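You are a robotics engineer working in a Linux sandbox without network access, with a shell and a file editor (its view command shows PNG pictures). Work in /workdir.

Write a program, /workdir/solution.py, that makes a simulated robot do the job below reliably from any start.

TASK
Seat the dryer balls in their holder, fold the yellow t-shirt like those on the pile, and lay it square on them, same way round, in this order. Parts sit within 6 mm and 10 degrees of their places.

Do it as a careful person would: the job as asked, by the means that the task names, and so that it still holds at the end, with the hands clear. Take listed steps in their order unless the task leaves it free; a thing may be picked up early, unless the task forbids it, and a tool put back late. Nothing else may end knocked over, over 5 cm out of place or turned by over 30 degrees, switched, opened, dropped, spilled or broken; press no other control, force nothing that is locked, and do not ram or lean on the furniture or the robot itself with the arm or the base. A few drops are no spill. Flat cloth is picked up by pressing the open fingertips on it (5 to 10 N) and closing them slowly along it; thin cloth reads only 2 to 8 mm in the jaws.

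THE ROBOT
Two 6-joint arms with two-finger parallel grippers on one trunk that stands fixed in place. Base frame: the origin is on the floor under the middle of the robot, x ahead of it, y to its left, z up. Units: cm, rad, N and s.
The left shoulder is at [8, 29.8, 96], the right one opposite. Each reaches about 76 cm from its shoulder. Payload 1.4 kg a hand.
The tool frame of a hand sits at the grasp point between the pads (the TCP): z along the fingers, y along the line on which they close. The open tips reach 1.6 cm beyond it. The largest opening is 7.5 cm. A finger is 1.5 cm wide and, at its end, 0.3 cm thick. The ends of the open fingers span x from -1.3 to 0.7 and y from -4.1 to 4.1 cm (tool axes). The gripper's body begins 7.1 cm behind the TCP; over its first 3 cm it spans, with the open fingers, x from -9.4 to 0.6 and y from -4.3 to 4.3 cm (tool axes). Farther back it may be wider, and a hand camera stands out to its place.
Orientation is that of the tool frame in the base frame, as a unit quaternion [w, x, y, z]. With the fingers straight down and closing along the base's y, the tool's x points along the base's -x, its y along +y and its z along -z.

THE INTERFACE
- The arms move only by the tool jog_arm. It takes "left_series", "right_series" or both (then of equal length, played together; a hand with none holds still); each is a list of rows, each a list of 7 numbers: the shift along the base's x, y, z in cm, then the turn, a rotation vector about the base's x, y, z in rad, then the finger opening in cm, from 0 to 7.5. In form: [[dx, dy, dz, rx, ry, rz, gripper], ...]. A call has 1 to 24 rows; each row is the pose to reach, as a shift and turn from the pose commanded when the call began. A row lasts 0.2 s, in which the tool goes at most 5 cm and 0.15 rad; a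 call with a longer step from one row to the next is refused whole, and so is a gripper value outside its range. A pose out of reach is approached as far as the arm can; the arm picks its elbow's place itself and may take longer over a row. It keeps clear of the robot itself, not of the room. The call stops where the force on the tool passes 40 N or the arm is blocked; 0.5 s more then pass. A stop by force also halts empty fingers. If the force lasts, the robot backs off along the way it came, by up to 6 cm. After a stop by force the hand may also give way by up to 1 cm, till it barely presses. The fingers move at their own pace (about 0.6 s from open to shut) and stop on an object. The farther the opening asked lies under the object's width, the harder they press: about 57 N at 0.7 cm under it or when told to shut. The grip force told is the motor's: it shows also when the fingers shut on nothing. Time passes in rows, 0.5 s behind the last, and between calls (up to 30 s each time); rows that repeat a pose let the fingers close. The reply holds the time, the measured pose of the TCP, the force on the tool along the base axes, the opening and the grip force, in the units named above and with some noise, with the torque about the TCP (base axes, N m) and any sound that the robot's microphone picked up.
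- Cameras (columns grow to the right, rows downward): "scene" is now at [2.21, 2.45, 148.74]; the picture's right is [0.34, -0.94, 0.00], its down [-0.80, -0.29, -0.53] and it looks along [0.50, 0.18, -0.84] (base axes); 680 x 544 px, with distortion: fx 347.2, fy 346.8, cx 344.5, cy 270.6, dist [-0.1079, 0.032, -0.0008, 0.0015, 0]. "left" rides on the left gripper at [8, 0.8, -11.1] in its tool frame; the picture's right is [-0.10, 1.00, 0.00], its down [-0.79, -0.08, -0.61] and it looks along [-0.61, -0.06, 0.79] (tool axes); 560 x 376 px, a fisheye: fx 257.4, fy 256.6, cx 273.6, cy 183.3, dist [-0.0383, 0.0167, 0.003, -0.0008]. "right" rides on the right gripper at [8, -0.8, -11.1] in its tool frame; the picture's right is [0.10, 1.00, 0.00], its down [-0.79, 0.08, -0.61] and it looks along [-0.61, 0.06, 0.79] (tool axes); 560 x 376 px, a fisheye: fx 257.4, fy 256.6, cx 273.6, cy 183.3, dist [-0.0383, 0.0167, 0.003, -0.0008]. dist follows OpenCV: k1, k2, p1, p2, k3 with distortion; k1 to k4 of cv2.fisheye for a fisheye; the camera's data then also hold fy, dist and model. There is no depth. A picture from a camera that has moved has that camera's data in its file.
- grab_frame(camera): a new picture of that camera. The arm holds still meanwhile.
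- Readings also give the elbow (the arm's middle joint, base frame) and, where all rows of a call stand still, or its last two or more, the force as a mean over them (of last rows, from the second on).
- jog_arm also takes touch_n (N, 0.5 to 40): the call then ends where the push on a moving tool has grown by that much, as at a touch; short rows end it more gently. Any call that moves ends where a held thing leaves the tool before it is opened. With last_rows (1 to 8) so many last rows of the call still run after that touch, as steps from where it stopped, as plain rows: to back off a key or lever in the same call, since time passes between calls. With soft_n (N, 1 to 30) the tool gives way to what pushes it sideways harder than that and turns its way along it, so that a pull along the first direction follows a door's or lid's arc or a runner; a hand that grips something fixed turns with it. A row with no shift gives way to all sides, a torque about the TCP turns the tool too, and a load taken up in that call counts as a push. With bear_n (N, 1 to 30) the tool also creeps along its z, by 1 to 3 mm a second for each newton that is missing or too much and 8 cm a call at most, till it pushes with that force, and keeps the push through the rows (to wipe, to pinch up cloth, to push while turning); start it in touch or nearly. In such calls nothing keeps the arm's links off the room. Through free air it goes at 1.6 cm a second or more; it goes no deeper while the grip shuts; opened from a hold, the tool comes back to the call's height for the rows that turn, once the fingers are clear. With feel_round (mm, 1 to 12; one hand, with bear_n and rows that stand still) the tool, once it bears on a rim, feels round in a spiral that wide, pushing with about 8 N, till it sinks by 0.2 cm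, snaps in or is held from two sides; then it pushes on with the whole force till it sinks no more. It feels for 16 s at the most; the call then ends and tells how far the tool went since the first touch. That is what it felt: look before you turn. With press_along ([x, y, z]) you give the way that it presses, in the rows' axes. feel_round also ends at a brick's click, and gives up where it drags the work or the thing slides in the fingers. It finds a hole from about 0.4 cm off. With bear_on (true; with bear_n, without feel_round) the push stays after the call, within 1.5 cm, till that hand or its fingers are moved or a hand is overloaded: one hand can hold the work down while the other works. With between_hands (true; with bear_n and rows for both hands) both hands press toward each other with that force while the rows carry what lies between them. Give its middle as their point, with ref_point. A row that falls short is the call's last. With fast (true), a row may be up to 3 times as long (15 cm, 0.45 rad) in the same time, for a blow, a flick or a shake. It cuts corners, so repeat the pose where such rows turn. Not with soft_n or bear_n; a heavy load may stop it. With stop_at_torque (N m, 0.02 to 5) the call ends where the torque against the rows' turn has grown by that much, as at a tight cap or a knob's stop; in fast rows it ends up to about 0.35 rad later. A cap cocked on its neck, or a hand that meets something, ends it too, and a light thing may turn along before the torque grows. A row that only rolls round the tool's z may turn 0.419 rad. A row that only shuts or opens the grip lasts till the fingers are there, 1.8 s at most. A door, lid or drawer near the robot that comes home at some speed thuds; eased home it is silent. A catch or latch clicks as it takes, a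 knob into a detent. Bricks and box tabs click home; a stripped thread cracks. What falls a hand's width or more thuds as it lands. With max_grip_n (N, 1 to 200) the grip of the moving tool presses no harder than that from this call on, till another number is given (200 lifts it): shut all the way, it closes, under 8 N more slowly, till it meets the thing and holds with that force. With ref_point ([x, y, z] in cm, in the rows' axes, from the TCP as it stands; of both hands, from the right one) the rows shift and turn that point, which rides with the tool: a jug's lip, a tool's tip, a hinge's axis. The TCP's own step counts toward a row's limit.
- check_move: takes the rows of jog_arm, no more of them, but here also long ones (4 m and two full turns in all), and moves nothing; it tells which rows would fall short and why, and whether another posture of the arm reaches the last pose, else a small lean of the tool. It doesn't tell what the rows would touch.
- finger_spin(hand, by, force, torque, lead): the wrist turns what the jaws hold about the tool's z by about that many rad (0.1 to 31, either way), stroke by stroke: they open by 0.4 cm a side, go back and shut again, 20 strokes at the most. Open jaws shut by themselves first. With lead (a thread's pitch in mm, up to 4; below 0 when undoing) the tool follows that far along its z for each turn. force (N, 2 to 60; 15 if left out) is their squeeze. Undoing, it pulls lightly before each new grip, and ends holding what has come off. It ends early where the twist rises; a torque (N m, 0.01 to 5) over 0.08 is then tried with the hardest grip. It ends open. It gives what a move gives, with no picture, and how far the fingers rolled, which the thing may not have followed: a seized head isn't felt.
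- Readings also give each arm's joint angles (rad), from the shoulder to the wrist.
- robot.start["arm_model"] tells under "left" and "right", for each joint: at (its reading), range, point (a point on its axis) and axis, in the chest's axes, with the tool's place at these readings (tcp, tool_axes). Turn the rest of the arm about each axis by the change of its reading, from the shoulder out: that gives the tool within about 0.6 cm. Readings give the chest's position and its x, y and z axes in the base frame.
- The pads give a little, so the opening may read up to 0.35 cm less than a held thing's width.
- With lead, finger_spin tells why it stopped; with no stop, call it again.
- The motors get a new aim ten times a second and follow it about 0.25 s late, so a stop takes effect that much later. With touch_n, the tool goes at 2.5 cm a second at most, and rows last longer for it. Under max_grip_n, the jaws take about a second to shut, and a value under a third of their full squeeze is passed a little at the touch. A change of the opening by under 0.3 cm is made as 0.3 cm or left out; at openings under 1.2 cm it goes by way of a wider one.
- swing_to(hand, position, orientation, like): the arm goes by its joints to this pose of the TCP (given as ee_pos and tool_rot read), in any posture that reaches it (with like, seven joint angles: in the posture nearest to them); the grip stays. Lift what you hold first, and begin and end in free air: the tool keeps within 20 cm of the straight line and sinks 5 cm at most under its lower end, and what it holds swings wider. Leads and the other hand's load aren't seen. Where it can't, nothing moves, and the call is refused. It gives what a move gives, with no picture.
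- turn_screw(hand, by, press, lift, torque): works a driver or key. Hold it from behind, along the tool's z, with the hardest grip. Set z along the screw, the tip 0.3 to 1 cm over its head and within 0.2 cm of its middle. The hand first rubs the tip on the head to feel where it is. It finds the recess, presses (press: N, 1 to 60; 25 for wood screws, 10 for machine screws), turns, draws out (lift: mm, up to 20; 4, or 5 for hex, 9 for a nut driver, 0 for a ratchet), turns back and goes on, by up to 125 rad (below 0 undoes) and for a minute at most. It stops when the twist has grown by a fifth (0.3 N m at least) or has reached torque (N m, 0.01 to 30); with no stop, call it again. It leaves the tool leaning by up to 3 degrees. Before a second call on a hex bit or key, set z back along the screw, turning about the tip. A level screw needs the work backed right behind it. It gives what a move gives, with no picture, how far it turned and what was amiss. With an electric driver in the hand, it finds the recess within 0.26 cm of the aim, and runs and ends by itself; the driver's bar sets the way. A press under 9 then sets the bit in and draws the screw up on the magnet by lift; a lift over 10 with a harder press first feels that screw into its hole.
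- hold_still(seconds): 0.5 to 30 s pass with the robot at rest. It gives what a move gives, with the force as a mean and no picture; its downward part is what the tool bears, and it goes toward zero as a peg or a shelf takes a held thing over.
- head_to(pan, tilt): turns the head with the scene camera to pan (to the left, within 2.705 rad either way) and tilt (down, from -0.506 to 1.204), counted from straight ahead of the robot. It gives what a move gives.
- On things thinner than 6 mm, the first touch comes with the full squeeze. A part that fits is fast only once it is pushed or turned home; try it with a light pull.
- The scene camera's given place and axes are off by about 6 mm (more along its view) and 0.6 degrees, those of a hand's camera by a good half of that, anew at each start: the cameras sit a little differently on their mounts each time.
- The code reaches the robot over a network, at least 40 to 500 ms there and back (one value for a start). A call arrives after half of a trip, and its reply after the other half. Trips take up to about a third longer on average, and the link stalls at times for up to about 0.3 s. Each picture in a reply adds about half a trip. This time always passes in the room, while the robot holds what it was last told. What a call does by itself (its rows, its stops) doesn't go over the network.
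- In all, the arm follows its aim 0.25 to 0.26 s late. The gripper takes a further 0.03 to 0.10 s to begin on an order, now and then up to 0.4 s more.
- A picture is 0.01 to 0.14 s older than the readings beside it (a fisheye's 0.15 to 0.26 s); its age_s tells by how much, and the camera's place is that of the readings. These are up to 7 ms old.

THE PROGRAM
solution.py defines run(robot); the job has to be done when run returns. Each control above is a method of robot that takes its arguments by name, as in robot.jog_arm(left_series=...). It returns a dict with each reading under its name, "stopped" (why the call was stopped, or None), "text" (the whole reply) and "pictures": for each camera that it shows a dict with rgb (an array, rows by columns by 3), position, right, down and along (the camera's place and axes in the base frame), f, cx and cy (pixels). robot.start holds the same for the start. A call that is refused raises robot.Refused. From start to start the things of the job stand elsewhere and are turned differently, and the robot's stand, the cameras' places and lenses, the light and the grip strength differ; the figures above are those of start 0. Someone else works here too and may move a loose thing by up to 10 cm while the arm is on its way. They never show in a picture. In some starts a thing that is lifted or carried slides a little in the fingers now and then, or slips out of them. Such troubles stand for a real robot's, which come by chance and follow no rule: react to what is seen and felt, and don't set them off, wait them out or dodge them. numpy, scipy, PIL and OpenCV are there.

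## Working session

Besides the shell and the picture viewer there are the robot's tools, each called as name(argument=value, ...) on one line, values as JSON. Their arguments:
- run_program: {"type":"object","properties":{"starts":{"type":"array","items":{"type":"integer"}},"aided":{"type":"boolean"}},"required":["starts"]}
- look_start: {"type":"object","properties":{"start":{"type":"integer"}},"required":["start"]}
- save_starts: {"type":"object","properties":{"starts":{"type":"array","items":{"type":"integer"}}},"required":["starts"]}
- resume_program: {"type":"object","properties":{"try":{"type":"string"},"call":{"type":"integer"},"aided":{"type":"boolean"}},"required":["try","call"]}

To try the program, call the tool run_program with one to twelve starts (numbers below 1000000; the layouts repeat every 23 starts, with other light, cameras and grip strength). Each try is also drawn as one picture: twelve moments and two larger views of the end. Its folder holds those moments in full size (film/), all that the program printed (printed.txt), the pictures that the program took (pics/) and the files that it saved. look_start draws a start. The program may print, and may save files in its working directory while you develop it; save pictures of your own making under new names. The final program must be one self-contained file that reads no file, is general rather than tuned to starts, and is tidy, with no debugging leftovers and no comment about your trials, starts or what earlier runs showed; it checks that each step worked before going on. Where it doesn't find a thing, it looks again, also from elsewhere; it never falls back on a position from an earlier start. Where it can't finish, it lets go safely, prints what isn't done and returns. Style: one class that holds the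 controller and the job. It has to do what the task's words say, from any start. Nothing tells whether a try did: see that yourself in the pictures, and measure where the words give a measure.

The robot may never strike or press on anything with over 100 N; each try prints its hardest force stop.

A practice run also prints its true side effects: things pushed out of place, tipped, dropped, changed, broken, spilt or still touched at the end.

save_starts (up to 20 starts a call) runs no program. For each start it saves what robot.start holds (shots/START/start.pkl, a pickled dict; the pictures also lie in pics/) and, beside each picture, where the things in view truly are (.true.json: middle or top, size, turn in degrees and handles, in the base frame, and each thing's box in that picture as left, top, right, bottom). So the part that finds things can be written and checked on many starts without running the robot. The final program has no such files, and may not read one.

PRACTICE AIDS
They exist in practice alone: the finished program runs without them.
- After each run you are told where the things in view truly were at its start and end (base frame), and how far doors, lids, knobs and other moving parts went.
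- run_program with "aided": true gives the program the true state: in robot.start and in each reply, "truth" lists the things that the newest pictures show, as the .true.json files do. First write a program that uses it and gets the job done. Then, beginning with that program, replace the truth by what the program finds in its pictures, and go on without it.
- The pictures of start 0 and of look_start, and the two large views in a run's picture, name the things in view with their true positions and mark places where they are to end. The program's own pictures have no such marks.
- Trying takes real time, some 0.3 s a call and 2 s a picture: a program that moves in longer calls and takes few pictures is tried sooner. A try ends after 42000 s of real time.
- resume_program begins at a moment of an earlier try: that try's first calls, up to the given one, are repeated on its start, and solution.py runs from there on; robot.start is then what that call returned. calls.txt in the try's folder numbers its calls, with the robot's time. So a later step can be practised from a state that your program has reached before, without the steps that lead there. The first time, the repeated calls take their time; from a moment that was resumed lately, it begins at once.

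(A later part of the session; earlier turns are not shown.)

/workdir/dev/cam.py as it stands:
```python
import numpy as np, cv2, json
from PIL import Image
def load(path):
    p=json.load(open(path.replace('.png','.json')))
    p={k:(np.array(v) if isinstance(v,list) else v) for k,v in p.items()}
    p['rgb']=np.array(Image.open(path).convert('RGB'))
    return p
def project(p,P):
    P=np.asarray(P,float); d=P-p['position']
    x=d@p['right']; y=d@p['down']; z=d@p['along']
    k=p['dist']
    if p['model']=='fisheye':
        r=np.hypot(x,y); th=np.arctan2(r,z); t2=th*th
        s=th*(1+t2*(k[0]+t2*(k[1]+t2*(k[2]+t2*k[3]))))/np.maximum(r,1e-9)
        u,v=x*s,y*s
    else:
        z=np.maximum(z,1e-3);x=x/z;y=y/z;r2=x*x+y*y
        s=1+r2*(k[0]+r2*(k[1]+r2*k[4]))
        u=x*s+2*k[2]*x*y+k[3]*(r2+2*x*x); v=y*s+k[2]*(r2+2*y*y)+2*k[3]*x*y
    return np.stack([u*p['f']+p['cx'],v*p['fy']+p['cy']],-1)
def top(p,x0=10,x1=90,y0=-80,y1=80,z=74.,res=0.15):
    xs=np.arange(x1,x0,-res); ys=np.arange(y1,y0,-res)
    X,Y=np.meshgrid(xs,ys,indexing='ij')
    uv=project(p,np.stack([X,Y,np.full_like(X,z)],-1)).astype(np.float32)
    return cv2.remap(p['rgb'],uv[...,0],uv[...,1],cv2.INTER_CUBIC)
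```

View /tmp/a.png

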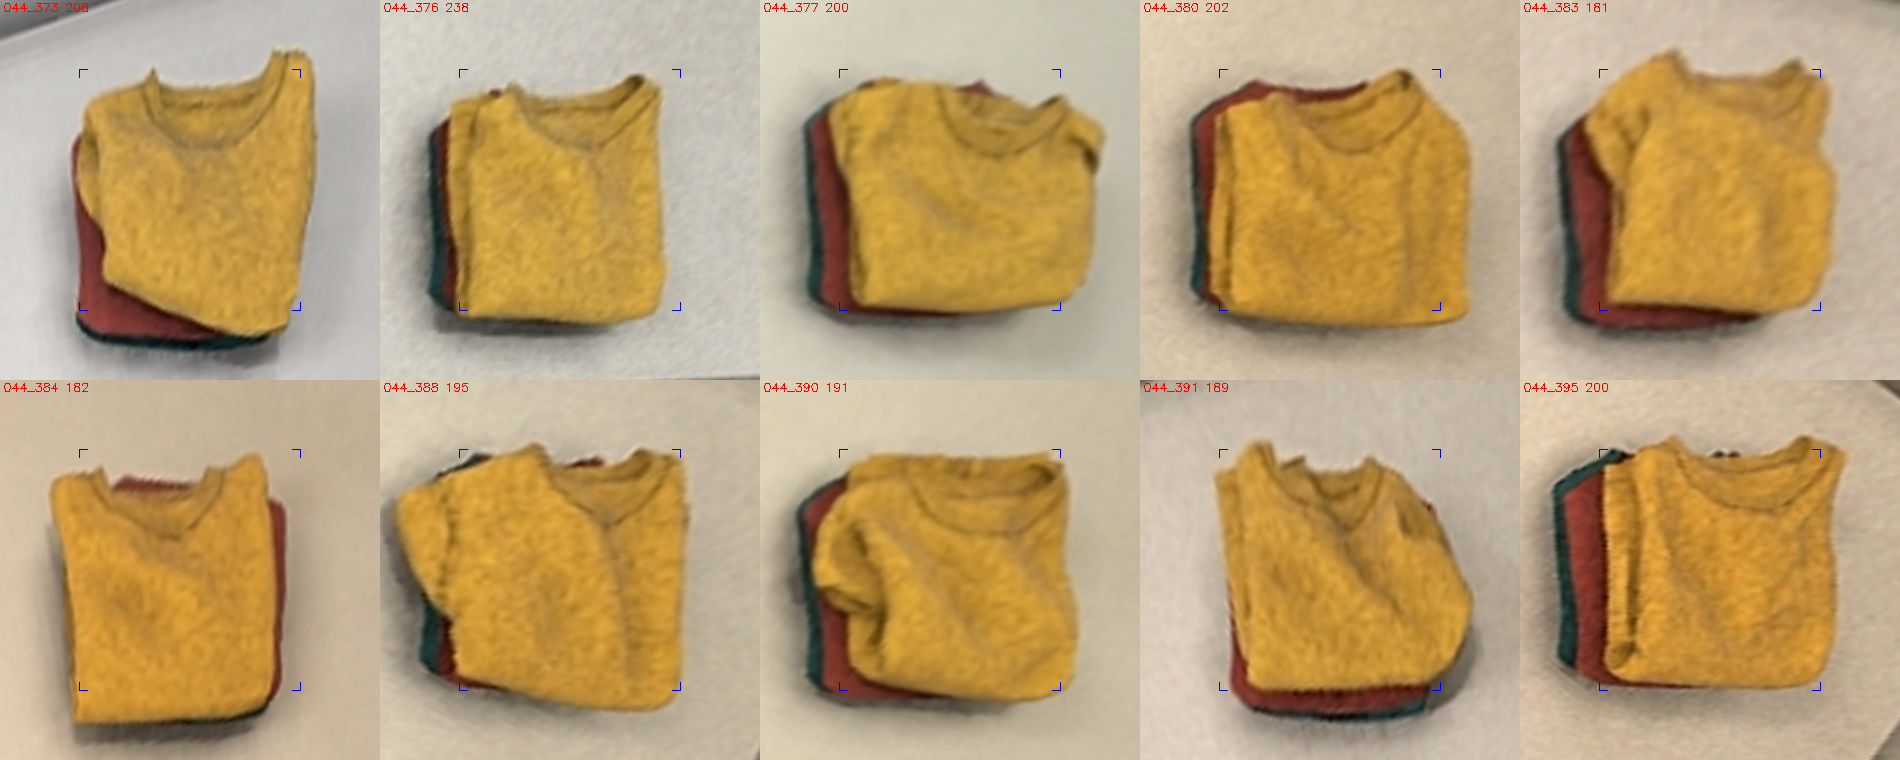

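View /workdir/runs/044_start376/film.png

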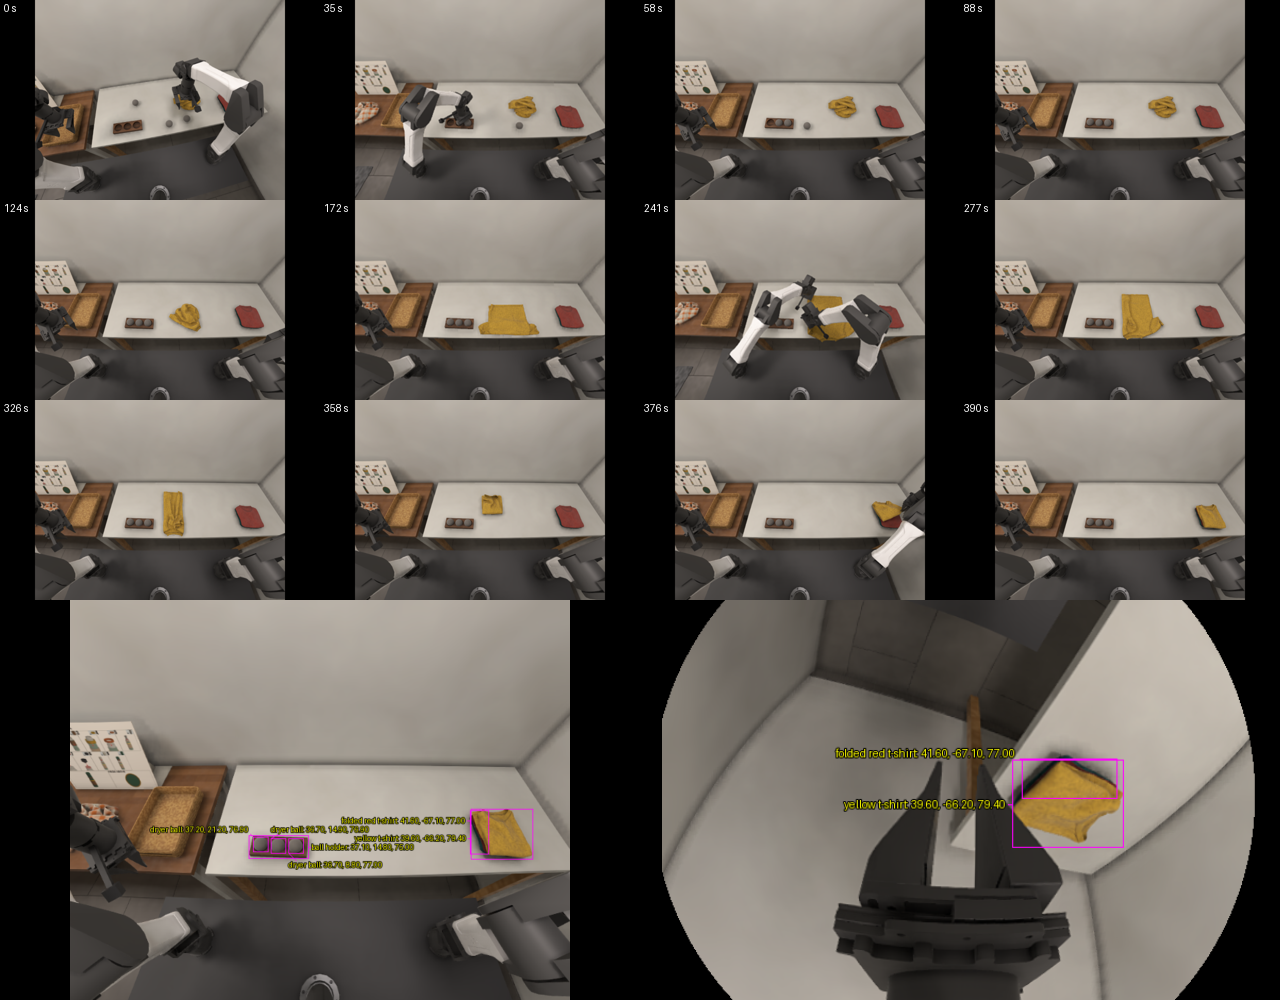

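```bash
cd /workdir && for s in 384 395 376 383 373; do echo == $s; grep -E '  edges|fold edge|  body' runs/044_start$s/log.txt | sed 's/\[(array.*//; s/  */ /g' | cut -c1-170; done; python3 dev/sides.py 044_start384 044_start395 044_start383 044_start373 044_start390
```

```text
== 384
 body [63.9 -2.3] 179.59 misfit 0.2 38.81
 body [63.9 -2.3] 179.59 misfit 0.2 38.81
 fold edge [9.2 8.9 8.9 8.7 8.7 8.7 8.5 8.5 8.2 8.2 8.4 8.4 8.6 9. ] [array([35.1, -0.8, 77.5]), array([62. , 1.7, 77.1])]
 fold edge [8.4 8.5 8.5 8.5 8.5 8.3 8.3 8.1 8. 8.2 8.2 8.4 8.6 8.8] [array([35. , -1.1, 77.4]), array([61.9, 0.4, 76.8])]
 edges [8.4 8.6 8.8 8.8 8.6 8.8 8.8 8.5 8.5 8.3 8.3 8.3 8.3 8.5 8.6 8.8] [13.8 13.6 13.7 17.4]
 body [65.1 -1.6] 179.77 misfit 0.22 38.81
 fold edge [8.4 8.4 8.4 8.6 8.5 8.7 8.5 8.5 8.5 8.5 8.3 8.3 8.3 8.1] [array([38. , -6.9, 76.9]), array([62.5, -8.3, 77.4])]
 edges [8.4 8.6 8.6 8.6 8.6 8.6 8.8 8.6 8.6 8.7 8.5 8.5 8.5 8.7 8.5 8.3] [6.2 6.6 6.8 6.9]
== 395
 body [ 58.8 -11.9] 183.19 misfit 0.26 38.81
 body [ 58.8 -11.9] 183.19 misfit 0.26 38.81
 fold edge [ 9.2 9.2 9.2 9.3 9.2 9.3 9.3 9.6 9.5 9.6 9.7 9.8 10.1 10.2] [array([31.3, -9.6, 76.9]), array([56.9, -8.8, 77.3])]
 fold edge [8.2 8.2 8.2 8.3 8.2 8.2 8.2 8.3 8.3 8.2 8.2 8.2 8.3 8.4] [array([ 31.6, -12.7, 76.8]), array([ 56.7, -10. , 77. ])]
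 edges [9. 8.9 9. 9. 8.9 8.9 8.8 8.7 8.6 8.8 8.7 8.6 8.6 8.6 8.8 8.9] [14.3 13.7 13.6 20. ]
 body [ 60. -12.1] 179.65 misfit 0.28 38.81
 body [60.5 -6.9] 180.99 misfit 0.25 38.81
 fold edge [9.5 9.3 9.2 9. 8.8 8.5 8.3 8.1 8. 7.8 7.8 7.5 7.5 7.5] [array([ 30.7, -11.3, 78.3]), array([ 58.4, -13.8, 76.4])]
 fold edge [7.1 6.9 7.6 7.8 7.8 7.9 7.9 7.9 7.8 7.8 7.8 7.5 7.7 7.5] [array([ 30.7, -11.3, 78.3]), array([58.4, -9.8, 76.4])]
 edges [7.9 7.9 8. 8. 8.2 8.1 8.1 8.1 8. 8. 8. 7.9 7.9 7.9 7.8 7.6] [7.1 7. 7. 6.6]
== 376
 body [ 60.4 -18.7] 177.85 misfit 0.26 37.69
 body [ 60.4 -18.7] 177.85 misfit 0.26 37.69
 fold edge [6. 9.3 9.3 9. 8.7 8.4 8.4 8.1 8. 7.9 7.8 7.9 7.9 7.8] [array([ 35.3, -17.7, 77.1]), array([ 57.3, -13.4, 76.6])]
 fold edge [8.1 8.7 8.4 8.4 8.1 8. 8. 7.9 7.6 7.7 7.8 7.9 7.9 7.8] [array([ 35.2, -17.8, 77.1]), array([ 57.3, -15.7, 76.8])]
 edges [8.9 8.8 8.7 8.6 8.7 8.7 8.4 8.3 8.3 8. 7.9 7.6 7.8 7.9 7.8 7.7] [13. 12.9 13.4 19.3]
 body [ 61.2 -18.3] 176.36 misfit 0.22 37.69
 body [61.7 -8.4] 180.48 misfit 0.24 37.12
 fold edge [8.2 8.1 8.1 7.9 7.7 7.7 7.5 7.4 7.4 7.8 8.2 7.4 7.2 6.9] [array([ 35.1, -13.2, 76.9]), array([ 63. , -16.6, 76.7])]
 edges [8.2 8.4 8.4 8.4 8.2 8.1 7.9 7.7 7.7 7.5 7.5 7.2 7.4 7.4 7.2 6.6] [6.8 6.8 6.7 7. ]
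== 383
 body [67.5 -2.3] 179.63 misfit 0.32 38.81
 body [67.5 -2.3] 179.63 misfit 0.32 38.81
 fold edge [9.8 9.8 9.5 9.7 9.7 9.5 9.1 0. 8.7 8.4 9. 9.4 9.6 9.6] [array([41.2, 3. , 77.5]), array([65.2, 3.3, 76.5])]
 fold edge [8.4 7.8 7.5 7.7 8.3 8.3 8.3 7.5 7.1 7. 7.4 8.2 8.4 8.2] [array([41.1, 1.3, 77.4]), array([65.4, 0.6, 76.7])]
 edges [8.7 8.5 8.7 8.7 8.6 8.4 8.4 8.4 8.2 8.2 7.8 7.3 8.1 8.9 8.9 8.7] [13.5 13.8 13.8 21.1]
 body [68.1 -1.9] 178.81 misfit 0.24 38.81
 fold edge [8.3 8.4 8.4 8.3 8.5 8.5 8.6 8.6 8.5 8.7 8.6 8.8 8.6 8.7] [array([39.6, -1.6, 77.1]), array([66.7, -6.8, 77.4])]
 edges [8.4 8.4 8.5 8.5 8.4 8.6 8.6 8.7 8.7 8.6 8.6 8.7 8.7 8.7 8.8 8.6] [6.4 6.1 6.1 6.9]
== 373
 body [65.8 -2.6] 183.29 misfit 0.28 38.25
 body [65.8 -2.6] 183.29 misfit 0.28 38.25
 fold edge [9.4 9.5 9.2 9.3 9. 0. 0. 7.6 7.7 7.7 7.8 8.1 8.8 9.1] [array([40.4, 2.3, 76.9]), array([63.8, 5. , 76.6])]
 fold edge [8.6 8.7 8.7 8.6 8.6 0. 0. 7.6 7.7 7.8 7.8 8.1 8.8 9.1] [array([40.4, 2.3, 76.9]), array([63.9, 3.1, 76.6])]
 edges [8.3 8.7 8.7 8.7 8.8 8.8 8.8 8.7 8.6 8.1 7.8 7.7 7.7 8.4 9. 9.3] [12.9 13.1 13.4 15.4]
 body [66. -1.5] 183.37 misfit 0.18 38.81
 fold edge [9.5 9.6 9.7 9.8 9.8 9.9 9.8 0. 0. 9.6 9.5 9.4 9.1 8.6] [array([40. , -8.6, 76.8]), array([65.6, -6.9, 76.7])]
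 fold edge [7.9 8. 7.7 8.1 8.2 8.1 8.2 8.1 8.3 8.2 8.3 8.2 8.1 8. ] [array([39.8, -6.5, 76.6]), array([65.5, -4.2, 76.8])]
 edges [7.6 7.9 8.1 8.2 8.4 8.6 8.7 8.8 8.7 8.8 8.7 8.7 8.5 8.5 8.4 8.1] [5.9 6.3 6.1 6.4]
```

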